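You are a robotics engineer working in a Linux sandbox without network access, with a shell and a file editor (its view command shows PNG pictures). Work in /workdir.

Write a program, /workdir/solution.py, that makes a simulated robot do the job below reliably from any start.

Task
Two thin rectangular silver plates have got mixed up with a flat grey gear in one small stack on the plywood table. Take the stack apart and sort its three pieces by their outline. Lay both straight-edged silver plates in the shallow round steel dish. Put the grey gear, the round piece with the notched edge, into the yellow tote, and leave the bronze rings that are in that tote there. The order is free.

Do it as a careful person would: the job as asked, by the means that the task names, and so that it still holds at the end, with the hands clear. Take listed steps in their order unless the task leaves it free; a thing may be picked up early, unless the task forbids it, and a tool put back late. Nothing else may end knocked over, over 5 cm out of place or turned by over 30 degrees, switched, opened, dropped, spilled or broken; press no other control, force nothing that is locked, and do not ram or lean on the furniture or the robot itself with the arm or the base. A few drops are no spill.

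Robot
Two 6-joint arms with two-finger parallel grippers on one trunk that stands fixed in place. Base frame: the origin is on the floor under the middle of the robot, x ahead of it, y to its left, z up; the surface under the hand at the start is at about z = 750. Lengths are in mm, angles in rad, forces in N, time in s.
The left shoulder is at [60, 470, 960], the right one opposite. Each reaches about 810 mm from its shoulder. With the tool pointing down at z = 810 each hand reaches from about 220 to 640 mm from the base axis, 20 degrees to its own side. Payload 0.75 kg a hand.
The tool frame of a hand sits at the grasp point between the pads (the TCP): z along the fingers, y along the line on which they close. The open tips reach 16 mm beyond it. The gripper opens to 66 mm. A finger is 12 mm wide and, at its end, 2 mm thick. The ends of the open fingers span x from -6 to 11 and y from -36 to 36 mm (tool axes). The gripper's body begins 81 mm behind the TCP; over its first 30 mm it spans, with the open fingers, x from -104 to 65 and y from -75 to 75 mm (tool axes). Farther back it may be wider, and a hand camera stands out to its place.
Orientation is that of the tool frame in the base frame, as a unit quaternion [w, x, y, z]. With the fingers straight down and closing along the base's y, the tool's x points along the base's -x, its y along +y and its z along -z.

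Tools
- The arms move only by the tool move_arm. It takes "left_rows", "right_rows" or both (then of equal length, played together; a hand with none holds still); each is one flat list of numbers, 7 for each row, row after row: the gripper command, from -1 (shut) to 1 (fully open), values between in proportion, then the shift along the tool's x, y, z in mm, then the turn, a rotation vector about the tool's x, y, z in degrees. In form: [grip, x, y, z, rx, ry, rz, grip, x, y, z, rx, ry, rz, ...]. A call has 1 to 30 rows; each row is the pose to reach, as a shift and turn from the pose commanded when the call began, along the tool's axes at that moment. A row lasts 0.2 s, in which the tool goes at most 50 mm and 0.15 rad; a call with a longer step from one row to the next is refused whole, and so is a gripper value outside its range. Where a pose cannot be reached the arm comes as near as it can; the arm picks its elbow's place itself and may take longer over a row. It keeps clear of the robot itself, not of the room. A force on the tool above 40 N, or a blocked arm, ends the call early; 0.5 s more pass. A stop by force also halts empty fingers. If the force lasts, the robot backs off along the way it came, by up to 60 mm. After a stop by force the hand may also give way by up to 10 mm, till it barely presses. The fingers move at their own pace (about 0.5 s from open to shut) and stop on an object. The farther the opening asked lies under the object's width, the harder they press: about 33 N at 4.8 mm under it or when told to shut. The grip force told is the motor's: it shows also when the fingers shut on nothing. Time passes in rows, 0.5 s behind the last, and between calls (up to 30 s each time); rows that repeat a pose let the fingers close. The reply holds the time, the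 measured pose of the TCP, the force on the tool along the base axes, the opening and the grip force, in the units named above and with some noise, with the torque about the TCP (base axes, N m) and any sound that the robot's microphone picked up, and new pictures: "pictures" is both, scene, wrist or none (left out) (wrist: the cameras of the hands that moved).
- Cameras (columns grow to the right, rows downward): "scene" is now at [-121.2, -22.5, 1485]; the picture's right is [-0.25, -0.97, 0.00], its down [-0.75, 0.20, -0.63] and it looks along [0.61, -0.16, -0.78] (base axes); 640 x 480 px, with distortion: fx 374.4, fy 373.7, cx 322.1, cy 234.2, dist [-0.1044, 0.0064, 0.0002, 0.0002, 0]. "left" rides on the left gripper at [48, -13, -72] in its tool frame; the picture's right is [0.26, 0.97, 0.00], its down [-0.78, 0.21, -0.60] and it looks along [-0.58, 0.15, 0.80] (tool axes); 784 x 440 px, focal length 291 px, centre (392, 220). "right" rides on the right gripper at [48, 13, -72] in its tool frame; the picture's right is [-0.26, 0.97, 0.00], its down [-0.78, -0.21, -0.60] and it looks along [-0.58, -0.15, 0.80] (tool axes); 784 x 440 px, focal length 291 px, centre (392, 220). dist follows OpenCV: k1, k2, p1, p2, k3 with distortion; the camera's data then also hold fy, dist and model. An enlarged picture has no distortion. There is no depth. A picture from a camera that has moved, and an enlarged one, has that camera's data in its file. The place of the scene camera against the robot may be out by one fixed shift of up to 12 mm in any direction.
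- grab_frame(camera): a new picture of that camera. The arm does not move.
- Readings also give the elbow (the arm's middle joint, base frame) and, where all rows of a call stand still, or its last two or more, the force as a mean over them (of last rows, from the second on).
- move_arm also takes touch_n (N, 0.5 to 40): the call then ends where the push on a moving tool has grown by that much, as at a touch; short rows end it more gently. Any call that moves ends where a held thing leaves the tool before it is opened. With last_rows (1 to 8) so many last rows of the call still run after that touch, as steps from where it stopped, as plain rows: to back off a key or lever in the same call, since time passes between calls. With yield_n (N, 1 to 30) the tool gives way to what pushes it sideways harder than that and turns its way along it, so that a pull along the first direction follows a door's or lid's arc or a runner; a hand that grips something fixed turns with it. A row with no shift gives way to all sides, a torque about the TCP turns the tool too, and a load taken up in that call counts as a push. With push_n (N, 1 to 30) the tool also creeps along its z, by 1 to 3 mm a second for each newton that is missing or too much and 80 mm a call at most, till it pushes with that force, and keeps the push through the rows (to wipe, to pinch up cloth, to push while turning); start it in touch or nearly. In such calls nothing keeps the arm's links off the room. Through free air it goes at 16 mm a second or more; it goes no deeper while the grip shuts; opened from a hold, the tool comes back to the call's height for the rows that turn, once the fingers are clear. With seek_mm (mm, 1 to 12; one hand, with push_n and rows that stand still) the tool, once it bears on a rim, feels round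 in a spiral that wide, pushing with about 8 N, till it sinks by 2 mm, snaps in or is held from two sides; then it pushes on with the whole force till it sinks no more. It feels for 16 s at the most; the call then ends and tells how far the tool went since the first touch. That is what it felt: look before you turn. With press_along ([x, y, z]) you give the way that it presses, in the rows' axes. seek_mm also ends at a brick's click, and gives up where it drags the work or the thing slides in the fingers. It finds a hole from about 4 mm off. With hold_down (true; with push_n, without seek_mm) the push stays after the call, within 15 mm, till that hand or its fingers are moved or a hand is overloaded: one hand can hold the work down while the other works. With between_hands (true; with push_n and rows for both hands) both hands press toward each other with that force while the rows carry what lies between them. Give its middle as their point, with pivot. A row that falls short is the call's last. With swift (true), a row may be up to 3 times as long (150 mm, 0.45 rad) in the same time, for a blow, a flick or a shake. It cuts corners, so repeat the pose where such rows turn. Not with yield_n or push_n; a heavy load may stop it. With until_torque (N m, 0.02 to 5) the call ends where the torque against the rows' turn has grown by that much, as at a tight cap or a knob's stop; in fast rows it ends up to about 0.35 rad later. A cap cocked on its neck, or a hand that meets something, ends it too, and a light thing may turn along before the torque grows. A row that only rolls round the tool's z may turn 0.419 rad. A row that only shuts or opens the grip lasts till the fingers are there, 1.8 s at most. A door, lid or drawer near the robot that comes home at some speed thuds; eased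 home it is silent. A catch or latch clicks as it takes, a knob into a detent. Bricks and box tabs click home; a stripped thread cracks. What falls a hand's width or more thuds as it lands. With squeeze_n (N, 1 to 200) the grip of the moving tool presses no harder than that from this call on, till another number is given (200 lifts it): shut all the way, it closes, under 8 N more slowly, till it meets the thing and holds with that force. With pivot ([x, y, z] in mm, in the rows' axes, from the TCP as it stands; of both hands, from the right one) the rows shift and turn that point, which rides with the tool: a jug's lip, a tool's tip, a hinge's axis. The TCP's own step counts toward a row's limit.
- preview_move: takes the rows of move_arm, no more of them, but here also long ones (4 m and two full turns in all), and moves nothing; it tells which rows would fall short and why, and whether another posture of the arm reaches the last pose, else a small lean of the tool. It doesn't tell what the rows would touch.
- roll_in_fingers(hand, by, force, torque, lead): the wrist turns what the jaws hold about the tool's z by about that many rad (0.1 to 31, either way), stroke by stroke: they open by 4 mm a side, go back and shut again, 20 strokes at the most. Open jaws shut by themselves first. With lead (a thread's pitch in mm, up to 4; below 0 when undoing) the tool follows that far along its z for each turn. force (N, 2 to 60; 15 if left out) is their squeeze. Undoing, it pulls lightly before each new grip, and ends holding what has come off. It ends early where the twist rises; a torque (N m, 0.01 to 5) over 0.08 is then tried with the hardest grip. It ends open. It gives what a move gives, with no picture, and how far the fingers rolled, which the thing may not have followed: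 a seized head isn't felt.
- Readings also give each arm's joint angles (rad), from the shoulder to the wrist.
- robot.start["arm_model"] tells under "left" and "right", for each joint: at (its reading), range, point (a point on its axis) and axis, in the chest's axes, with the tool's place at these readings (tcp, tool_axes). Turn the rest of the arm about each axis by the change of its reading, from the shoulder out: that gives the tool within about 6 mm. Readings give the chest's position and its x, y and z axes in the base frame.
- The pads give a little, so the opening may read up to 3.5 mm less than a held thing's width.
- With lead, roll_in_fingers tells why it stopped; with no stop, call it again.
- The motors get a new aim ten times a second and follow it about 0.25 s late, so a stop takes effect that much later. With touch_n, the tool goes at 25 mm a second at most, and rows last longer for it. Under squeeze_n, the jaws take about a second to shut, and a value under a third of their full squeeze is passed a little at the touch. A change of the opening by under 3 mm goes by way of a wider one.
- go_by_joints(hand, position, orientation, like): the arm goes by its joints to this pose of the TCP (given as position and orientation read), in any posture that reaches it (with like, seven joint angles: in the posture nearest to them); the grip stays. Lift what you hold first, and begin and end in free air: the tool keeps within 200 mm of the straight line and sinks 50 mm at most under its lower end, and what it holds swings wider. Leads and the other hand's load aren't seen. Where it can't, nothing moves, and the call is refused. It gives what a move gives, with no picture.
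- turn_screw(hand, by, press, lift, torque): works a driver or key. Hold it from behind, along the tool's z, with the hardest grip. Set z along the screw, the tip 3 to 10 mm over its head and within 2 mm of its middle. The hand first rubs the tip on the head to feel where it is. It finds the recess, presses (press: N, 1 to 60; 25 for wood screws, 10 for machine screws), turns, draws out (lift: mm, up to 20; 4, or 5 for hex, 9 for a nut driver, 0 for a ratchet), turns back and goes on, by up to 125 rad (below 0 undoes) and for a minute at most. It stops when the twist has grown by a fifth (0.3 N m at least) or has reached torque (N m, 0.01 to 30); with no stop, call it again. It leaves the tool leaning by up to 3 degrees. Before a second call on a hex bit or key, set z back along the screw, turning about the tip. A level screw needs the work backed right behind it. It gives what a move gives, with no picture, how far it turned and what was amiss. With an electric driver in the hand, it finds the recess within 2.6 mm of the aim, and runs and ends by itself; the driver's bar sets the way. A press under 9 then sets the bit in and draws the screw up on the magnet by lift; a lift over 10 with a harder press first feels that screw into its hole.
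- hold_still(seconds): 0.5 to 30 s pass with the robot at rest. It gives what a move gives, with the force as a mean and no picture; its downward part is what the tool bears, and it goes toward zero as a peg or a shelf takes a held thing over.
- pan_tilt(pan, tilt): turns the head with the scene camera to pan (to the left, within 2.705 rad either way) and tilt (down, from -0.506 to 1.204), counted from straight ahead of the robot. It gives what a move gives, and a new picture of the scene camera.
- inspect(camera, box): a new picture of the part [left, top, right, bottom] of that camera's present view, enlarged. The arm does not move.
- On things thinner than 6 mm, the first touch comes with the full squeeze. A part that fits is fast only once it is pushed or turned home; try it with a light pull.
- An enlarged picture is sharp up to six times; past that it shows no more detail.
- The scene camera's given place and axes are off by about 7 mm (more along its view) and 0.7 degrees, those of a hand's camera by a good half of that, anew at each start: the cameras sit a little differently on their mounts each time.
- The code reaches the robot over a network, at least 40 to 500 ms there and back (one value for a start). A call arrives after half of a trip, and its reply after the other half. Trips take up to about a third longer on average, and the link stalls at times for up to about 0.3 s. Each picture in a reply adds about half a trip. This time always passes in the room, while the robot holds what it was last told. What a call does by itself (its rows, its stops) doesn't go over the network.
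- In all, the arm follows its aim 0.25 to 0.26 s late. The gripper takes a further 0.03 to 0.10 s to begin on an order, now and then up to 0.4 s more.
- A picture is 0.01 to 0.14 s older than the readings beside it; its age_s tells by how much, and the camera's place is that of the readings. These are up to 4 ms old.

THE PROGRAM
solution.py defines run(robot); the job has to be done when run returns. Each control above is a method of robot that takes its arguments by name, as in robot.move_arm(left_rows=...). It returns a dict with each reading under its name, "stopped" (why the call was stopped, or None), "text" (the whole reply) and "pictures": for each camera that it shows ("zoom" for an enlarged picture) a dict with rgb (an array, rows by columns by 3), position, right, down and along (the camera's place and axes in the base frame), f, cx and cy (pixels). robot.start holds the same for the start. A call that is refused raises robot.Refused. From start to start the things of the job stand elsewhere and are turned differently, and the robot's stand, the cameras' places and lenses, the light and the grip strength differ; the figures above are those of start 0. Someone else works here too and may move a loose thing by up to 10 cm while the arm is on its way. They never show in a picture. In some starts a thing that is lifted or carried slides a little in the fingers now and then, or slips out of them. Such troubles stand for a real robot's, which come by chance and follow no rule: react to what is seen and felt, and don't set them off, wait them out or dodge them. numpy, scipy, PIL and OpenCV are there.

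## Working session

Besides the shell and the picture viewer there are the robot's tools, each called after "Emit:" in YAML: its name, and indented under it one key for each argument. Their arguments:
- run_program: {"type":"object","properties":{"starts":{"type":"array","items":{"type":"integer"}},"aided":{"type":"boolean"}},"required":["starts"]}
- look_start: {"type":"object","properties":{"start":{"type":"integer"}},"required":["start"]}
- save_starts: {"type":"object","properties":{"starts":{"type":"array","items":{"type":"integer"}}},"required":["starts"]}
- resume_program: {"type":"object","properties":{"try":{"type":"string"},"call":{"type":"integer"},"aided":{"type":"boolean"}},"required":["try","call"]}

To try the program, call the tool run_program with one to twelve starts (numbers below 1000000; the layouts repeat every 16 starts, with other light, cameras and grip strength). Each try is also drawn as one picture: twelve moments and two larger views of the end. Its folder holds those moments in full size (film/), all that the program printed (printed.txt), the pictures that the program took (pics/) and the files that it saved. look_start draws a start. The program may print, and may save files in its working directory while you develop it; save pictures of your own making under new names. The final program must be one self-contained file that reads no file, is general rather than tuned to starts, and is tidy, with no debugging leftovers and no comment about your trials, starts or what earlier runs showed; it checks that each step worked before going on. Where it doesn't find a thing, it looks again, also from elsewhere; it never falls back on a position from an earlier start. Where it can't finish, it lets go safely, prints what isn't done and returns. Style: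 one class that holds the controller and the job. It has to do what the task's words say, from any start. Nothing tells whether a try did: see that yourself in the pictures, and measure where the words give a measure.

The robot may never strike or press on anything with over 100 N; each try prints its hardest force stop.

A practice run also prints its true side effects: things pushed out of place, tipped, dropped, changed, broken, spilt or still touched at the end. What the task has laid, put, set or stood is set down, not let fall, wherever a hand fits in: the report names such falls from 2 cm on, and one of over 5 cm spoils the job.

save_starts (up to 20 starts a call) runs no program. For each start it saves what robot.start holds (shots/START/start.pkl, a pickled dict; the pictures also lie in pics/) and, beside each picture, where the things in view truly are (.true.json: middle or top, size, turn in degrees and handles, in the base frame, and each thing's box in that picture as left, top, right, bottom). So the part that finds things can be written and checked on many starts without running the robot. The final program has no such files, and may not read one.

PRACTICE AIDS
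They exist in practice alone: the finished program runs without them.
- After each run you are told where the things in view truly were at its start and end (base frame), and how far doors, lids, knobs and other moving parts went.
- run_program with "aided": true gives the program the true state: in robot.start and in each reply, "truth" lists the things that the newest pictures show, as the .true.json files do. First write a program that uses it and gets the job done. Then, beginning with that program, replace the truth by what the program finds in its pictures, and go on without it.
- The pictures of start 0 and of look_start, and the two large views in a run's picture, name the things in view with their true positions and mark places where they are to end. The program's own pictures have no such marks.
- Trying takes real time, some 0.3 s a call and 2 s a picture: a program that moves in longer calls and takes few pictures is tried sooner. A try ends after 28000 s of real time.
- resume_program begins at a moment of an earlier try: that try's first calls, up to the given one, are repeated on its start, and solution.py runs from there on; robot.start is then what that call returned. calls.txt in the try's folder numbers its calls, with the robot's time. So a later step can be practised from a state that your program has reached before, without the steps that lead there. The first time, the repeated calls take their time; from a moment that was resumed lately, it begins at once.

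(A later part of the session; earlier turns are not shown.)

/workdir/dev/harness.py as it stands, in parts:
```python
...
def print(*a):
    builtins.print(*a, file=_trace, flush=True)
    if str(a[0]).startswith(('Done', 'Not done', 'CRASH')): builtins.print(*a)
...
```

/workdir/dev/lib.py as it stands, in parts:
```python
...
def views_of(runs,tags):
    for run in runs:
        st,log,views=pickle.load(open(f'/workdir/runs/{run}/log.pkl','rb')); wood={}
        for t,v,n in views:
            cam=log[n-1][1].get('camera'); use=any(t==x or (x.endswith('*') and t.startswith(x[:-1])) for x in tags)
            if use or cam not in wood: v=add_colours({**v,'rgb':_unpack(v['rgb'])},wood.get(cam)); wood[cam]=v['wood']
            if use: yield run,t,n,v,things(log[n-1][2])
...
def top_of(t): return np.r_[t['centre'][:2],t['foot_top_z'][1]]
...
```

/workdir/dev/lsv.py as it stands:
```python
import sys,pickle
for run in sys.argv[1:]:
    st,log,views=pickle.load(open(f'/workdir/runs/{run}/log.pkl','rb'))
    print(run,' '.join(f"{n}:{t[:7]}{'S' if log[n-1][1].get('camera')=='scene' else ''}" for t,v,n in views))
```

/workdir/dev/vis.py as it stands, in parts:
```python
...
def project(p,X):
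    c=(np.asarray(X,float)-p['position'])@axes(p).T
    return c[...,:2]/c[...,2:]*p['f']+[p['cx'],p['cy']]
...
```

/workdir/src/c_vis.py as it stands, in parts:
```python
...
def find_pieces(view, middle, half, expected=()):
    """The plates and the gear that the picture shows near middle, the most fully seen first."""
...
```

```bash
cd /workdir; awk '/DROP gear/{f=1} f' runs/012_start0/trace.txt | grep -av ' move \| jaws \|plan_grasp\|overview' | cut -c1-330 | head -50; python3 dev/lsv.py 012_start0 012_start8 012_start12| cut -c1-900
```

```text
DROP gear want 3 #54 [([403.0, -128.0, 806.0], 0, 14.0)] [[498.0, -182.0, 775.0]]
Trying again: the gear slipped out of the fingers
  90.4 #56 regain [] -> None 
  97.5 #65 survey [] -> None [<dish [422.1  25.2 792. ] y-0 t0 s0.85>, <tote [ 496.5 -189.5  800. ] y34 t0 s1.04>, <gear [ 435.7 -143.   762. ] y0 t0 s0.89>, <plate [278.  -54.9 764. ] y-0 t0 s1.00>, <plate [331.5   4.8 764. ] y88 t0 s0.98>, <other [550.5 177.  795. ] y0 t0 s1.00>] rings 5 laid [0, 0]
Trying again: the gear is not where it was
 119.7 #77 survey [] -> None [<dish [422.1  25.2 792. ] y-1 t0 s0.85>, <tote [ 496.4 -189.3  800. ] y34 t0 s1.04>, <gear [ 436.  -143.4  762. ] y0 t0 s0.38>, <plate [278.  -54.9 764. ] y-0 t0 s1.00>, <plate [331.5   4.9 764. ] y88 t0 s0.97>, <other [550.5 177.  795. ] y0 t0 s1.00>] rings 5 laid [0, 0]
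 128.3 #79 sight_piece [<plate [283.2 -50.2 764. ] y-0 t0 s1.00>, 45] -> <plate [289.9 -53.1 755.2] y-3 t0 s1.00> droop [-1.3  0.4 -0. ] all [<gear [ 447.8 -141.5  762. ] y0 t0 s0.38>, <plate [343.4   6.7 764. ] y88 t0 s0.97>, <plate [289.9 -53.1 755.2] y-3 t0 s1.00>]
 128.3 #79 track_neighbours [<plate [289.9 -53.1 755.2] y-3 t0 s1.00>] -> None 
 131.7 #81 sight_piece [<plate [289.9 -53.1 755.2] y-3 t0 s1.00>, 20] -> <plate [290.9 -53.1 755.2] y-3 t0 s1.00> droop [-1.2  0.4 -0. ] all [<gear [ 447.8 -141.5  762. ] y0 t0 s0.38>, <plate [343.4   6.7 764. ] y88 t0 s0.97>, <plate [290.9 -53.1 755.2] y-3 t0 s1.00>]
 134.0 #83 sight_piece [<plate [290.9 -53.1 755.2] y-3 t0 s1.00>, 20] -> <plate [291.3 -52.5 755.3] y-3 t0 s1.00> droop [-1.2  0.5 -0. ] all [<gear [ 447.8 -141.5  762. ] y0 t0 s0.38>, <plate [343.4   6.7 764. ] y88 t0 s0.97>, <plate [291.3 -52.5 755.3] y-3 t0 s1.00>]
 142.8 #88 measure_load [] -> True [-26.    0.3  -1.3] 5
 142.8 #88 plan_placing [<dish [434.  27. 792.] y-1 t0 s0.85>] -> <plan c6.1 [402.5  17.6 766.1] y57 t11 room=3.81> 
DROP plate want -0 #94 [([345.0, 11.0, 752.0], 0, 87.0), ([334.0, -16.0, 757.0], 0, 16.0)] [[430.0, 30.0, 771.0]]
Trying again: the plate slipped out of the fingers
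 157.8 #96 regain [] -> None 
 166.3 #104 survey [] -> None [<dish [422.   25.2 792. ] y0 t0 s0.85>, <tote [ 496.4 -189.3  800. ] y34 t0 s1.04>, <gear [ 435.7 -142.9  762. ] y0 t0 s0.89>, <plate [324.5 -21.4 764. ] y17 t0 s0.97>, <other [549. 177. 795.] y0 t0 s1.00>] rings 5 laid [0, 0]
Trying again: the gear is not where it was
 189.3 #116 survey [] -> None [<dish [422.   25.2 792. ] y0 t0 s0.85>, <tote [ 496.4 -189.3  800. ] y34 t0 s1.04>, <gear [ 436.2 -144.6  762. ] y0 t0 s0.49>, <plate [324.5 -21.4 764. ] y17 t0 s0.97>, <other [550.5 177.  795. ] y0 t0 s1.00>] rings 5 laid [0, 0]
 197.9 #118 sight_piece [<plate [336.4 -19.5 764. ] y17 t0 s0.97>, 45] -> <plate [334.1 -19.2 759.9] y14 t0 s0.90> droop [-1.6  1.6  0. ] all [<gear [ 445.8 -142.4  762. ] y0 t0 s0.49>, <plate [334.1 -19.2 759.9] y14 t0 s0.90>]
 197.9 #119 track_neighbours [<plate [334.1 -19.2 759.9] y14 t0 s0.90>] -> None 
 201.6 #121 sight_piece [<plate [334.1 -19.2 759.9] y14 t0 s0.90>, 20] -> <plate [335.7 -17.9 760. ] y14 t0 s0.95> droop [-1.3  1.   0. ] all [<gear [ 445.8 -142.4  762. ] y0 t0 s0.49>, <plate [335.7 -17.9 760. ] y14 t0 s0.95>]
 204.3 #123 sight_piece [<plate [335.7 -17.9 760. ] y14 t0 s0.95>, 20] -> <plate [335.9 -17.7 760.4] y14 t0 s0.96> droop [-1.3  0.9  0. ] all [<gear [ 445.8 -142.4  762. ] y0 t0 s0.49>, <plate [335.9 -17.7 760.4] y14 t0 s0.96>]
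Trying again: the plate slipped out of the fingers
 216.7 #129 regain [] -> None 
 224.0 #137 survey [] -> None [<dish [422.1  25.2 792. ] y-0 t0 s0.85>, <tote [ 496.4 -189.3  800. ] y34 t0 s1.04>, <plate [322.2 -22.6 764. ] y17 t0 s0.98>, <other [550.5 177.  795. ] y0 t0 s1.00>] rings 5 laid [0, 0]
 232.6 #139 sight_piece [<plate [331.8 -20.4 764. ] y17 t0 s0.98>, 45] -> <plate [331.9 -19.5 759.8] y15 t0 s0.98> droop [-1.3  1.1  0. ] all [<plate [331.9 -19.5 759.8] y15 t0 s0.98>]
 232.6 #140 track_neighbours [<plate [331.9 -19.5 759.8] y15 t0 s0.98>] -> None 
 236.3 #142 sight_piece [<plate [331.9 -19.5 759.8] y15 t0 s0.98>, 20] -> <plate [314.4 -23.9 765.2] y14 t12 s0.56> droop [-1.4  1.   0. ] all [<plate [333.2 -19.  759.8] y15 t0 s0.97>, <plate [314.4 -23.9 765.2] y14 t12 s0.56>]
 239.9 #144 sight_piece [<plate [314.4 -23.9 765.2] y14 t12 s0.56>, 20] -> <plate [333.9 -19.3 760.2] y14 t0 s0.95> droop [-1.2  0.8  0. ] all [<plate [333.9 -19.3 760.2] y14 t0 s0.95>]
 242.9 #146 sight_piece [<plate [333.9 -19.3 760.2] y14 t0 s0.95>, 20] -> <plate [331.7 -20.5 759.7] y15 t0 s0.94> droop [-1.6  1.8  0. ] all [<plate [331.7 -20.5 759.7] y15 t0 s0.94>]
 246.2 #148 sight_piece [<plate [331.7 -20.5 759.7] y15 t0 s0.94>, 20] -> <plate [333.2 -19.3 760.1] y15 t0 s0.96> droop [-1.4  1.   0. ] all [<plate [333.2 -19.3 760.1] y15 t0 s0.96>]
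 248.9 #150 sight_piece [<plate [333.2 -19.3 760.1] y15 t0 s0.96>, 20] -> <plate [333.7 -18.7 760.3] y15 t0 s0.97> droop [-1.4  1.   0. ] all [<plate [333.7 -18.7 760.3] y15 t0 s0.97>]
 256.8 #154 measure_load [] -> True [-25.8   0.   -3.8] 5
 256.8 #154 plan_placing [<dish [429.7  23.6 792. ] y3 t0 s0.85>] -> <plan c5.7 [399.2  14.4 764.6] y59 t11 room=4.13> 
DROP plate want 25 #160 [([345.0, 11.0, 752.0], 0, 87.0), ([312.0, -7.0, 756.0], 6, 5.0)] [[430.0, 30.0, 771.0]]
Trying again: the plate slipped out of the fingers
 270.6 #162 regain [] -> None 
 278.7 #170 survey [] -> None [<dish [422.2  25.2 792. ] y-1 t0 s0.86>, <tote [ 496.5 -189.4  800. ] y34 t0 s1.04>, <gear [ 435.7 -143.   762. ] y0 t0 s0.89>, <plate [301.4 -13.3 764. ] y5 t0 s0.99>, <plate [331.5   4.7 764. ] y88 t0 s0.75>, <other [549. 177. 795.] y0 t0 s1.00>] rings 5 laid [0, 0]
Trying again: the gear is not where it was
 294.7 #180 survey [] -> None [<dish [422.2  25.2 792. ] y0 t0 s0.86>, <tote [ 496.4 -189.3  800. ] y34 t0 s1.04>, <gear [ 435.8 -143.   762. ] y0 t0 s0.90>, <plate [301.4 -13.3 764. ] y5 t0 s0.97>, <plate [331.5   4.7 764. ] y88 t0 s0.75>, <other [549. 177. 795.] y0 t0 s1.00>] rings 5 laid [0, 0]
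 303.1 #182 calibrate [] -> None [ 1.  -4.2 -3. ] True
 303.1 #183 sight_piece [<plate [301.4 -13.3 764. ] y5 t0 s0.97>, 45] -> <plate [302.3  -6.4 758.5] y5 t0 s0.94> droop [-1.9  3.   0. ] all [<gear [ 436.7 -136.1  762. ] y0 t0 s0.90>, <plate [302.3  -6.4 758.5] y5 t0 s0.94>, <plate [333.8  11.5 752.4] y88 t6 s0.80>]
 303.1 #184 track_neighbours [<plate [302.3  -6.4 758.5] y5 t0 s0.94>] -> None 
 307.3 #186 sight_piece [<plate [302.3  -6.4 758.5] y5 t0 s0.94>, 20] -> <plate [307.5  -5.1 757.7] y5 t0 s0.96> droop [-2.1  3.4  0. ] all [<gear [ 436.7 -136.1  762. ] y0 t0 s0.90>, <plate [333.8  11.5 752.4] y88 t6 s0.80>, <plate [307.5  -5.1 757.7] y5 t0 s0.96>]
 309.6 #188 sight_piece [<plate [307.5  -5.1 757.7] y5 t0 s0.96>, 20] -> <plate [310.1  -5.1 758.3] y6 t0 s0.94> droop [-2.1  3.7  0. ] all [<gear [ 436.7 -136.1  762. ] y0 t0 s0.90>, <plate [333.8  11.5 752.4] y88 t6 s0.80>, <plate [310.1  -5.1 758.3] y6 t0 s0.94>]
 318.5 #193 measure_load [] -> True [-29.   -0.3  -4.3] -1
 318.5 #193 plan_placing [<dish [422.7  33.5 792. ] y-2 t0 s0.86>] -> <plan c4.5 [388.4  34.2 764.7] y-39 t1 room=5.50> 
 325.4 #196 measure_load [] -> True [-28.8  -0.6  -3.8] -1
 325.4 #197 look_into [<dish [422.7  33.5 792. ] y-2 t0 s0.86>] -> 3.3 <dish [424.1  30.5 792. ] y-0 t0 s0.86>[] rings 5
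 325.4 #197 plan_placing [<dish [424.1  30.5 792. ] y-0 t0 s0.86>] -> <plan c2.0 [390.2  31.3 765.4] y-39 t1 room=5.52> 
012_start0 6:overvieS 7:surveyS 8:surveyS 9:surveyS 10:surveyS 12:calibra 13:sight_p 15:sight_p 17:sight_p 21:measure 27:-S 33:overvieS 34:surveyS 35:surveyS 36:surveyS 37:surveyS 38:surveyS 40:sight_p 42:sight_p 44:sight_p 48:measure 54:-S 60:overvieS 61:surveyS 62:surveyS 63:surveyS 64:surveyS 65:surveyS 68:sight_p 72:overvieS 73:surveyS 74:surveyS 75:surveyS 76:surveyS 77:surveyS 79:sight_p 81:sight_p 83:sight_p 88:measure 94:-S 100:overvieS 101:surveyS 102:surveyS 103:surveyS 104:surveyS 107:sight_p 112:overvieS 113:surveyS 114:surveyS 115:surveyS 116:surveyS 118:sight_p 119:track_n 121:sight_p 123:sight_p 133:overvieS 134:surveyS 135:surveyS 136:surveyS 137:surveyS 139:sight_p 140:track_n 142:sight_p 144:sight_p 146:sight_p 148:sight_p 150:sight_p 154:measure 160:-S 166:overvieS 167:surveyS 168:surveyS 169:surveyS 170:surveyS 172:sight_p 176:overvieS 177:surveyS 178:surveyS 179:surv
012_start8 6:overvieS 7:surveyS 8:surveyS 9:surveyS 10:surveyS 12:calibra 13:sight_p 15:sight_p 17:sight_p 21:measure 27:-S 33:overvieS 34:surveyS 35:surveyS 36:surveyS 37:surveyS 39:calibra 40:sight_p 42:sight_p 44:sight_p 48:measure 54:-S 60:overvieS 61:surveyS 62:surveyS 63:surveyS 64:surveyS 66:sight_p 68:sight_p 70:sight_p 75:measure 81:-S 87:overvieS 88:surveyS 89:surveyS 90:surveyS 92:sight_p 93:track_n 95:sight_p 97:sight_p 99:sight_p 101:sight_p 103:sight_p 108:overvieS 109:surveyS 110:surveyS 111:surveyS 113:sight_p 117:overvieS 118:surveyS 119:surveyS 120:surveyS 122:sight_p 126:overvieS 127:surveyS 128:surveyS 129:surveyS 131:search 133:search 135:search 137:sight_p 138:track_n 140:sight_p 142:sight_p 144:sight_p 146:sight_p 148:sight_p 153:overvieS 154:surveyS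 155:surveyS 156:surveyS 158:search 160:sight_p 161:track_n 163:sight_p 165:sight_p 170:measure 173:measure 174:look_
012_start12 6:overvieS 7:surveyS 8:surveyS 9:surveyS 10:surveyS 12:calibra 13:sight_p 15:sight_p 17:sight_p 21:measure 27:-S 33:overvieS 34:surveyS 35:surveyS 36:surveyS 37:surveyS 39:calibra 40:sight_p 42:sight_p 44:sight_p 48:measure 51:-S 57:overvieS 58:surveyS 59:surveyS 60:surveyS 61:surveyS 63:sight_p 65:sight_p 67:sight_p 71:measure 75:-S 81:overvieS 82:surveyS 83:surveyS 84:surveyS 85:surveyS 86:surveyS 88:sight_p 89:track_n 91:sight_p 96:overvieS 97:surveyS 98:surveyS 99:surveyS 100:surveyS 101:surveyS 103:sight_p 105:sight_p 107:sight_p 111:measure 114:measure 115:look_in 117:look_in 127:look_in 130:overvieS 131:surveyS 132:surveyS 133:surveyS 134:surveyS 136:sight_p 138:sight_p 140:sight_p 150:overvieS 151:surveyS 152:surveyS 153:surveyS 154:surveyS 156:sight_p 158:sight_p 160:sight_p 165:measure 171:-S 177:overvieS 178:surveyS 179:surveyS 180:surveyS 182:search 184:sight_p 18
```

```bash
cd /workdir; grep -av ' move \| jaws \|plan_grasp\|overview\|plan_placing\|regain\|calibrate\|track_n' runs/012_start8/trace.txt | sed 's/<dish[^>]*>, <tote[^>]*>, //; s/, <other[^>]*>//g; s/droop.* all/all/' | cut -c1-250 | sed -n 14,60p; echo; grep -av ' move \| jaws \|plan_grasp\|overview\|plan_placing\|regain\|calibrate\|track_n' runs/012_start12/trace.txt | sed 's/<dish[^>]*>, <tote[^>]*>, //; s/, <other[^>]*>//g; s/droop.* all/all/' | cut -c1-250 | sed -n 17,62p
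```

```text
Trying again: the gear slipped out of the fingers
 119.3 #64 survey [] -> None [<plate [282.6  40.3 764. ] y-0 t0 s1.00>] rings 5 laid [0, 0]
 129.1 #66 sight_piece [<plate [284.8  55.7 764. ] y-0 t0 s1.00>, 45] -> <plate [294.   56.4 754.7] y-2 t0 s1.00> all [<plate [294.   56.4 754.7] y-2 t0 s1.00>]
 132.8 #68 sight_piece [<plate [294.   56.4 754.7] y-2 t0 s1.00>, 20] -> <plate [294.5  56.6 754.3] y-2 t0 s1.00> all [<plate [294.5  56.6 754.3] y-2 t0 s1.00>]
 135.7 #70 sight_piece [<plate [294.5  56.6 754.3] y-2 t0 s1.00>, 20] -> <plate [294.6  57.1 754.6] y-2 t0 s1.00> all [<plate [294.6  57.1 754.6] y-2 t0 s1.00>]
 145.7 #75 measure_load [] -> True [-25.4   0.2  -4.1] -0
DROP plate want 3 #81 [([400.0, 147.0, 766.0], 0, -7.0), ([368.0, 111.0, 794.0], 0, -15.0)] [[415.0, 164.0, 771.0]]
Trying again: the plate slipped out of the fingers
 169.7 #90 survey [] -> None [<plate [385.3 104.9 771.5] y165 t0 s0.87>, <plate [398.3 137.5 771.5] y173 t0 s0.80>] rings 5 laid [0, 0]
 178.8 #92 sight_piece [<plate [396.8 121.  771.5] y165 t0 s0.87>, 45] -> <plate [405.1 153.9 767.7] y171 t0 s0.89> all [<plate [418.1 186.4 771.5] y173 t0 s0.80>, <plate [405.1 153.9 767.7] y171 t0 s0.89>]
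 182.6 #95 sight_piece [<plate [405.1 153.9 767.7] y171 t0 s0.89>, 20] -> <plate [403.6 152.6 768.1] y171 t0 s0.96> all [<plate [403.6 152.6 768.1] y171 t0 s0.96>]
 185.8 #97 sight_piece [<plate [403.6 152.6 768.1] y171 t0 s0.96>, 20] -> <plate [403.7 152.6 768.1] y171 t0 s0.93> all [<plate [403.7 152.6 768.1] y171 t0 s0.93>]
 188.4 #99 sight_piece [<plate [403.7 152.6 768.1] y171 t0 s0.93>, 20] -> <plate [403.2 151.7 768.4] y171 t0 s0.97> all [<plate [403.2 151.7 768.4] y171 t0 s0.97>]
 191.7 #101 sight_piece [<plate [403.2 151.7 768.4] y171 t0 s0.97>, 20] -> <plate [406.4 160.4 767.8] y177 t0 s0.72> all [<plate [406.4 160.4 767.8] y177 t0 s0.72>]
 194.6 #103 sight_piece [<plate [406.4 160.4 767.8] y177 t0 s0.72>, 20] -> <plate [406.4 161.2 767.7] y177 t0 s0.72> all [<plate [406.4 161.2 767.7] y177 t0 s0.72>]
Trying again: a finger came down on something at the plate
 206.8 #111 survey [] -> None [<plate [401.9 148.9 771.5] y0 t0 s0.86>] rings 5 laid [0, 0]
Trying again: the plate is not where it was
 224.3 #120 survey [] -> None [<plate [401.9 148.9 771.5] y0 t0 s0.85>] rings 5 laid [0, 0]
Trying again: the plate is not where it was
 242.0 #129 survey [] -> None [<plate [401.9 148.9 771.5] y0 t0 s0.86>] rings 5 laid [0, 0]
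 257.7 #135 search [] -> None 
 263.1 #137 sight_piece [<plate [396.4 130.8 780.3] y158 t26 s0.90>, 45] -> <plate [398.3 129.  782.8] y158 t25 s0.97> all [<plate [423.6 196.1 771.5] y0 t0 s0.86>, <plate [398.3 129.  782.8] y158 t25 s0.97>, <plate [408.1 160.  769.9] y-1 t0 s0.81>]
 267.2 #140 sight_piece [<plate [398.3 129.  782.8] y158 t25 s0.97>, 20] -> <plate [399.1 130.1 782.6] y158 t26 s0.99> all [<plate [404.4 158.2 771.5] y1 t0 s0.86>, <plate [399.1 130.1 782.6] y158 t26 s0.99>]
 270.2 #142 sight_piece [<plate [399.1 130.1 782.6] y158 t26 s0.99>, 20] -> <plate [399.5 130.  782.8] y158 t26 s0.94> all [<plate [404.4 158.2 771.5] y1 t0 s0.86>, <plate [399.5 130.  782.8] y158 t26 s0.94>]
 273.2 #144 sight_piece [<plate [399.5 130.  782.8] y158 t26 s0.94>, 20] -> <plate [398.4 128.7 784.4] y158 t28 s0.88> all [<plate [404.4 158.2 771.5] y1 t0 s0.86>, <plate [398.4 128.7 784.4] y158 t28 s0.88>]
 276.2 #146 sight_piece [<plate [398.4 128.7 784.4] y158 t28 s0.88>, 20] -> <plate [399.1 128.1 784.4] y158 t27 s0.92> all [<plate [404.4 158.2 771.5] y1 t0 s0.86>, <plate [399.1 128.1 784.4] y158 t27 s0.92>]
 279.0 #148 sight_piece [<plate [399.1 128.1 784.4] y158 t27 s0.92>, 20] -> <plate [399.2 128.5 783.9] y158 t27 s0.91> all [<plate [404.4 158.2 771.5] y1 t0 s0.86>, <plate [399.2 128.5 783.9] y158 t27 s0.91>]
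Trying again: a finger came down on something at the plate
 290.7 #156 survey [] -> None [<plate [407.5 126.6 771.5] y153 t0 s1.00>] rings 5 laid [0, 0]
 299.8 #158 search [] -> None 
 304.0 #160 sight_piece [<plate [406.2 138.8 769.4] y152 t8 s0.92>, 45] -> <plate [408.3 141.  771. ] y152 t8 s0.87> all [<plate [431.4 176.1 771.5] y153 t0 s1.00>, <plate [408.3 141.  771. ] y152 t8 s0.87>]
 308.1 #163 sight_piece [<plate [408.3 141.  771. ] y152 t8 s0.87>, 20] -> <plate [408.9 140.6 771.9] y152 t8 s0.84> all [<plate [408.9 140.6 771.9] y152 t8 s0.84>]
 310.8 #165 sight_piece [<plate [408.9 140.6 771.9] y152 t8 s0.84>, 20] -> <plate [409.6 140.1 771.8] y152 t8 s0.85> all [<plate [409.6 140.1 771.8] y152 t8 s0.85>]
 320.8 #170 measure_load [] -> True [-12.8   0.4  -5.8] 5
 326.0 #173 measure_load [] -> False [-12.8   0.4  -5.8] 5
 326.0 #174 look_into [<dish [415.7 169.4 792. ] y1 t0 s0.87>] -> 1.2 <dish [416.9 169.6 792. ] y3 t0 s0.87>[] rings 5
 330.4 #176 look_into [<dish [416.9 169.6 792. ] y3 t0 s0.87>] -> 0.6 <dish [417.4 169.9 792. ] y4 t0 s0.87>[] rings 5
 335.2 #178 feel_down [749.0] -> True tip [395. 157. 770.] F [-3.6, 2.2, 10.2]
 344.6 #183 look_into [<dish [417.4 169.9 792. ] y4 t0 s0.87>] -> 1.6 <dish [415.9 169.2 792. ] y5 t0 s0.87>[<plate [404.  153.4 770.9] y151 t1 s0.91>] rings 5
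 350.8 #189 survey [] -> None [<plate [403.8 139.2 771.5] y152 t0 s0.99>] rings 5 laid [1, 0]
 378.3 #199 search [] -> None 
 382.4 #201 sight_piece [<plate [399.5 149.  766.8] y151 t1 s0.65>, 45] -> <plate [405.7 153.1 773.2] y151 t0 s0.96> all [<plate [433.9 192.8 771.5] y152 t0 s0.99>, <plate [405.7 153.1 773.2] y151 t0 s0.96>]
 386.5 #204 sight_piece [<plate [405.7 153.1 773.2] y151 t0 s0.96>, 20] -> <plate [404.2 151.7 771.8] y151 t0 s0.98> all [<plate [404.2 151.7 771.8] y151 t0 s0.98>]
 389.9 #206 sight_piece [<plate [404.2 151.7 771.8] y151 t0 s0.98>, 20] -> <plate [405.9 153.6 774.1] y151 t0 s1.00> all [<plate [405.9 153.6 774.1] y151 t0 s1.00>]
 393.3 #208 sight_piece [<plate [405.9 153.6 774.1] y151 t0 s1.00>, 20] -> <plate [404.3 151.7 771.9] y151 t0 s0.98> all [<plate [404.3 151.7 771.9] y151 t0 s0.98>]
 396.7 #210 sight_piece [<plate [404.3 151.7 771.9] y151 t0 s0.98>, 20] -> <plate [405.8 153.8 773.8] y151 t0 s1.00> all [<plate [405.8 153.8 773.8] y151 t0 s1.00>]

 103.2 #65 sight_piece [<gear [339.6  38.  764.9] y0 t0 s0.80>, 20] -> <gear [339.6  37.5 764.8] y0 t0 s0.74> all [<plate [492.1 141.  771.5] y130 t0 s0.98>, <plate [341.2  50.1 753.3] y-1 t0 s0.79>, <gear [339.6  37.5 764.8] y0 t0 s0.74>]
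 105.3 #67 sight_piece [<gear [339.6  37.5 764.8] y0 t0 s0.74>, 20] -> <gear [339.4  37.1 765.2] y0 t0 s0.70> all [<plate [492.1 141.  771.5] y130 t0 s0.98>, <plate [341.2  50.1 753.3] y-1 t0 s0.79>, <gear [339.4  37.1 765.2] y0 t0 s0.70>]
 112.9 #71 measure_load [] -> True [-3.8  0.1 -9.7] 10
DROP gear want 6 #75 [([368.0, 0.0, 756.0], 0, -9.0)] [[452.0, -123.0, 775.0]]
Trying again: the gear slipped out of the fingers
 133.2 #86 survey [] -> None [<plate [491.  125.1 771.5] y130 t0 s0.99>, <plate [338.   31.3 764. ] y2 t0 s1.00>, <gear [366.1 -14.7 764. ] y0 t0 s0.80>] rings 6 laid [0, 0]
 143.7 #88 sight_piece [<gear [367.2   1.3 764. ] y0 t0 s0.80>, 45] -> <gear [366.7   1.2 761. ] y0 t0 s0.92> all [<plate [491.7 141.  771.5] y130 t0 s0.99>, <plate [345.8  47.2 754.5] y1 t0 s1.00>, <gear [366.7   1.2 761. ] y0 t0 s0.92>]
Trying again: the gear is not where it was
 158.9 #101 survey [] -> None [<plate [491.  125.1 771.5] y130 t0 s0.99>, <gear [307.2 -81.5 764. ] y0 t0 s0.89>, <plate [338.   31.3 764. ] y2 t0 s1.00>] rings 6 laid [0, 0]
 167.1 #103 sight_piece [<gear [307.9 -65.6 764. ] y0 t0 s0.89>, 45] -> <gear [311.5 -65.1 760.7] y0 t0 s0.91> all [<plate [495.3 141.5 771.5] y130 t0 s0.99>, <plate [342.3  47.7 764. ] y2 t0 s1.00>, <gear [311.5 -65.1 760.7] y0 t0 s0.91>]
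 170.1 #105 sight_piece [<gear [311.5 -65.1 760.7] y0 t0 s0.91>, 20] -> <gear [310.4 -65.5 760.1] y0 t0 s0.90> all [<plate [495.3 141.5 771.5] y130 t0 s0.99>, <plate [342.3  47.7 764. ] y2 t0 s1.00>, <gear [310.4 -65.5 760.1] y0 t0 s0.90>]
 172.2 #107 sight_piece [<gear [310.4 -65.5 760.1] y0 t0 s0.90>, 20] -> <gear [310.2 -65.7 760.4] y0 t0 s0.92> all [<plate [495.3 141.5 771.5] y130 t0 s0.99>, <plate [342.3  47.7 764. ] y2 t0 s1.00>, <gear [310.2 -65.7 760.4] y0 t0 s0.92>]
 179.8 #111 measure_load [] -> False [  0.5  -0.  -11.4] 0
 187.9 #114 measure_load [] -> False [  0.5  -0.  -11.4] 0
 187.9 #115 look_into [<tote [ 459.8 -121.7  800. ] y-16 t0 s1.20>] -> 6.1 <tote [ 453.6 -121.3  800. ] y-18 t0 s1.20>[] rings 6
 193.2 #117 look_into [<tote [ 453.6 -121.3  800. ] y-18 t0 s1.20>] -> 1.9 <tote [ 453.9 -123.2  800. ] y-18 t0 s1.20>[] rings 6
 202.2 #122 feel_down [739.6] -> True tip [460.7 -98.2 753.3] F [0.0, 1.1, 8.0]
 210.6 #127 look_into [<tote [ 453.9 -123.2  800. ] y-18 t0 s1.20>] -> 0.8 <tote [ 454.3 -122.5  800. ] y-18 t0 s1.20>[<gear [ 457.8 -100.3  765.6] y0 t4 s1.00>] rings 6
 216.6 #134 survey [] -> None [<plate [491.  125.1 771.5] y130 t0 s0.99>, <gear [ 461.2 -116.4  762. ] y0 t0 s0.95>, <plate [338.   31.3 764. ] y2 t0 s1.00>] rings 6 laid [0, 1]
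 224.3 #136 sight_piece [<plate [333.4  35.4 764. ] y2 t0 s1.00>, 45] -> <plate [343.4  35.  753.9] y1 t0 s1.00> all [<plate [496.5 128.7 771.5] y130 t0 s0.99>, <gear [ 466.6 -112.7  762. ] y0 t0 s0.95>, <plate [343.4  35.  753.9] y1 t0 s1.00>]
 227.1 #138 sight_piece [<plate [343.4  35.  753.9] y1 t0 s1.00>, 20] -> <plate [343.8  34.4 753.8] y1 t0 s1.00> all [<plate [496.5 128.7 771.5] y130 t0 s0.99>, <gear [ 466.6 -112.7  762. ] y0 t0 s0.95>, <plate [343.8  34.4 753.8] y1 t0 s1.00>]
 229.4 #140 sight_piece [<plate [343.8  34.4 753.8] y1 t0 s1.00>, 20] -> <plate [343.6  33.9 754. ] y1 t0 s1.00> all [<plate [496.5 128.7 771.5] y130 t0 s0.99>, <gear [ 466.6 -112.7  762. ] y0 t0 s0.95>, <plate [343.6  33.9 754. ] y1 t0 s1.00>]
Trying again: the plate slipped out of the fingers
 248.4 #154 survey [] -> None [<plate [491.  125.1 771.5] y130 t0 s0.98>, <gear [ 461.2 -116.4  762. ] y0 t0 s0.97>, <plate [333.7  31.8 764. ] y2 t0 s1.00>] rings 6 laid [0, 1]
 255.6 #156 sight_piece [<plate [339.1  35.4 764. ] y2 t0 s1.00>, 45] -> <plate [338.9  35.4 754. ] y1 t0 s1.00> all [<plate [496.3 128.7 771.5] y130 t0 s0.98>, <gear [ 466.5 -112.8  762. ] y0 t0 s0.97>, <plate [338.9  35.4 754. ] y1 t0 s1.00>]
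 259.0 #158 sight_piece [<plate [338.9  35.4 754. ] y1 t0 s1.00>, 20] -> <plate [339.5  34.5 754. ] y0 t0 s1.00> all [<plate [496.3 128.7 771.5] y130 t0 s0.98>, <gear [ 466.5 -112.8  762. ] y0 t0 s0.97>, <plate [339.5  34.5 754. ] y0 t0 s1.00>]
 261.0 #160 sight_piece [<plate [339.5  34.5 754. ] y0 t0 s1.00>, 20] -> <plate [339.5  34.5 753.9] y0 t0 s1.00> all [<plate [496.3 128.7 771.5] y130 t0 s0.98>, <gear [ 466.5 -112.8  762. ] y0 t0 s0.97>, <plate [339.5  34.5 753.9] y0 t0 s1.00>]
 269.4 #165 measure_load [] -> True [-24.8   0.1  -3.4] -0
DROP plate want -19 #171 [([496.0, 138.0, 766.0], 0, -50.0), ([476.0, 126.0, 783.0], 19, -51.0)] [[516.0, 142.0, 771.0]]
Trying again: the plate slipped out of the fingers
 290.6 #180 survey [] -> None [<plate [487.9 121.8 771.5] y137 t0 s0.59>, <gear [ 461.2 -116.4  762. ] y0 t0 s0.96>] rings 6 laid [0, 1]
 298.3 #182 search [] -> None 
 301.5 #184 sight_piece [<plate [477.7 116.  781.3] y130 t19 s0.93>, 45] -> <plate [476.5 117.3 777.2] y131 t18 s0.86> all [<gear [ 465.2 -111.5  762. ] y0 t0 s0.96>, <plate [476.5 117.3 777.2] y131 t18 s0.86>, <plate [493.5 131.2 770.9] y131 t8 s0.6
Trying again: the fingers have no room at the plate
 309.8 #192 survey [] -> None [<gear [ 461.2 -116.4  762. ] y0 t0 s0.98>] rings 6 laid [0, 1]
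 317.2 #194 search [] -> None 
 320.3 #196 sight_piece [<plate [477.7 115.8 781.3] y130 t19 s0.93>, 45] -> <plate [487.  135.  792.6] y132 t19 s0.64> all [<gear [ 464.2 -110.1  762. ] y0 t0 s0.98>, <plate [476.6 117.3 778.3] y131 t17 s0.86>, <plate [487.  135.  792.6] y132 t19 s0.
 323.4 #199 sight_piece [<plate [487.  135.  792.6] y132 t19 s0.64>, 20] -> <plate [497.  128.7 767. ] y129 t0 s0.69> all [<gear [ 464.2 -110.1  762. ] y0 t0 s0.98>, <plate [473.8 114.7 778.3] y132 t17 s0.86>, <plate [497.  128.7 767. ] y129 t0 s0.69
 325.7 #201 sight_piece [<plate [497.  128.7 767. ] y129 t0 s0.69>, 20] -> <plate [498.3 123.4 773.5] y130 t0 s0.62> all [<gear [ 464.2 -110.1  762. ] y0 t0 s0.98>, <plate [473.8 114.7 778.3] y132 t17 s0.86>, <plate [498.3 123.4 773.5] y130 t0 s0.62>
 328.1 #203 sight_piece [<plate [498.3 123.4 773.5] y130 t0 s0.62>, 20] -> <plate [496.8 126.9 770.2] y130 t0 s0.69> all [<gear [ 464.2 -110.1  762. ] y0 t0 s0.98>, <plate [473.8 114.7 778.3] y132 t17 s0.86>, <plate [496.8 126.9 770.2] y130 t0 s0.69>
 330.8 #205 sight_piece [<plate [496.8 126.9 770.2] y130 t0 s0.69>, 20] -> <plate [495.5 127.1 771. ] y130 t0 s0.59> all [<gear [ 464.2 -110.1  762. ] y0 t0 s0.98>, <plate [473.8 114.7 778.3] y132 t17 s0.86>, <plate [495.5 127.1 771. ] y130 t0 s0.59>
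 338.6 #209 measure_load [] -> True [-8.7 -1.2 -7.7] -11
 343.7 #212 measure_load [] -> False [-8.7 -1.2 -7.7] -11
 343.7 #213 look_into [<dish [515.6 135.1 792. ] y1 t0 s0.85>] -> 7.0 <dish [519.7 129.5 792. ] y-1 t0 s0.85>[<plate [477.1 110.8 778.3] y130 t17 s0.86>] rings 6
 347.3 #215 look_into [<dish [519.7 129.5 792. ] y-1 t0 s0.85>] -> 0.8 <dish [518.9 129.4 792. ] y-3 t0 s0.85>[<plate [475.6 112.3 778.3] y127 t17 s0.86>] rings 6
 353.2 #219 feel_down [752.7] -> True tip [508.5 149.7 766. ] F [-3.7, 2.3, 7.9]
```

```bash
cd /workdir; cat > dev/t13.py <<'E'
exec(open('/workdir/dev/lib.py').read())
NM={'lot plate':'plate','spur gear':'gear'}
for run in sys.argv[1:]:
    out=[]; done=set()
    for _,t,n,v,T in views_of([run],['survey']):
        for th in T:
            if th['name'] not in NM: continue
            top=top_of(th); key=(th['name'],tuple(np.round(top/3)))
            px=project(v,top)
            if key in done or not (60<px[0]<v['rgb'].shape[1]-60 and 60<px[1]<v['rgb'].shape[0]-60): continue
            ps=[p for p in find_pieces(v,top,25) if p.kind==NM[th['name']] and p.score>0.7]
            if ps:
                done.add(key); p=ps[0]; out.append(f"{p.kind[0]} z{top[2]:.0f}/t{th['tilt']}: dz {p.top[2]-top[2]:.0f} t{np.degrees(np.arccos(p.up[2])):.0f} s{p.score:.2f}")
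    print(run,' | '.join(out),flush=True)
E
python3 dev/t13.py 012_start0 012_start2 012_start3 012_start4 012_start6 012_start7 012_start12
```

```text
012_start0 p z772/t0: dz -7 t2 s1.00 | p z755/t0: dz 10 t2 s1.00 | p z755/t0: dz 5 t1 s0.95 | g z767/t0: dz 0 t2 s0.79 | g z812/t0: dz 2 t2 s0.88 | p z760/t0: dz -2 t1 s0.92 | p z760/t0: dz -1 t1 s0.84 | p z762/t6: dz -7 t7 s0.98 | p z769/t0: dz -12 t3 s1.00 | p z755/t0: dz 5 t1 s0.98 | p z769/t0: dz -13 t3 s1.00
012_start2 p z772/t0: dz -7 t2 s1.00 | p z755/t0: dz 9 t7 s0.76 | p z769/t180: dz -7 t1 s1.00 | p z769/t180: dz -7 t1 s1.00 | g z767/t0: dz -0 t0 s0.70 | p z755/t0: dz -6 t2 s1.00 | p z774/t0: dz -7 t2 s0.98
012_start3 p z772/t0: dz -14 t1 s1.00 | p z755/t0: dz 3 t1 s1.00 | p z769/t180: dz -15 t1 s1.00 | p z769/t180: dz -16 t1 s1.00 | p z774/t0: dz -16 t1 s0.99
012_start4 p z772/t0: dz -7 t2 s1.00 | p z755/t0: dz 10 t2 s1.00 | p z769/t0: dz -10 t2 s1.00 | g z767/t0: dz -1 t1 s0.74 | p z769/t0: dz -9 t2 s1.00 | p z797/t51: dz -40 t3 s1.00
012_start6 p z772/t0: dz -11 t1 s1.00 | p z755/t0: dz 6 t1 s1.00 | p z797/t0: dz -9 t2 s0.97 | g z767/t0: dz -3 t1 s0.80 | p z755/t0: dz -8 t1 s1.00 | p z769/t0: dz -13 t2 s1.00 | p z769/t0: dz -15 t2 s1.00
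012_start7 p z772/t0: dz -7 t1 s1.00 | p z755/t0: dz 10 t1 s1.00 | p z797/t0: dz -11 t2 s0.94 | p z755/t0: dz -6 t1 s1.00 | p z769/t180: dz -12 t2 s1.00 | p z769/t180: dz -11 t2 s1.00
012_start12 p z772/t0: dz 0 t2 s1.00 | p z755/t0: dz 17 t2 s1.00 | p z769/t0: dz -1 t2 s0.99 | g z767/t0: dz 6 t0 s0.81 | g z767/t0: dz 6 t1 s0.72 | p z755/t0: dz 3 t1 s0.79 | g z762/t0: dz 7 t1 s0.80 | p z755/t0: dz 2 t1 s1.00 | g z762/t0: dz 8 t1 s0.88 | g z766/t0: dz 16 t2 s0.95 | p z755/t0: dz 1 t1 s1.00 | p z769/t0: dz 5 t2 s1.00 | p z774/t0: dz -0 t2 s1.00
```

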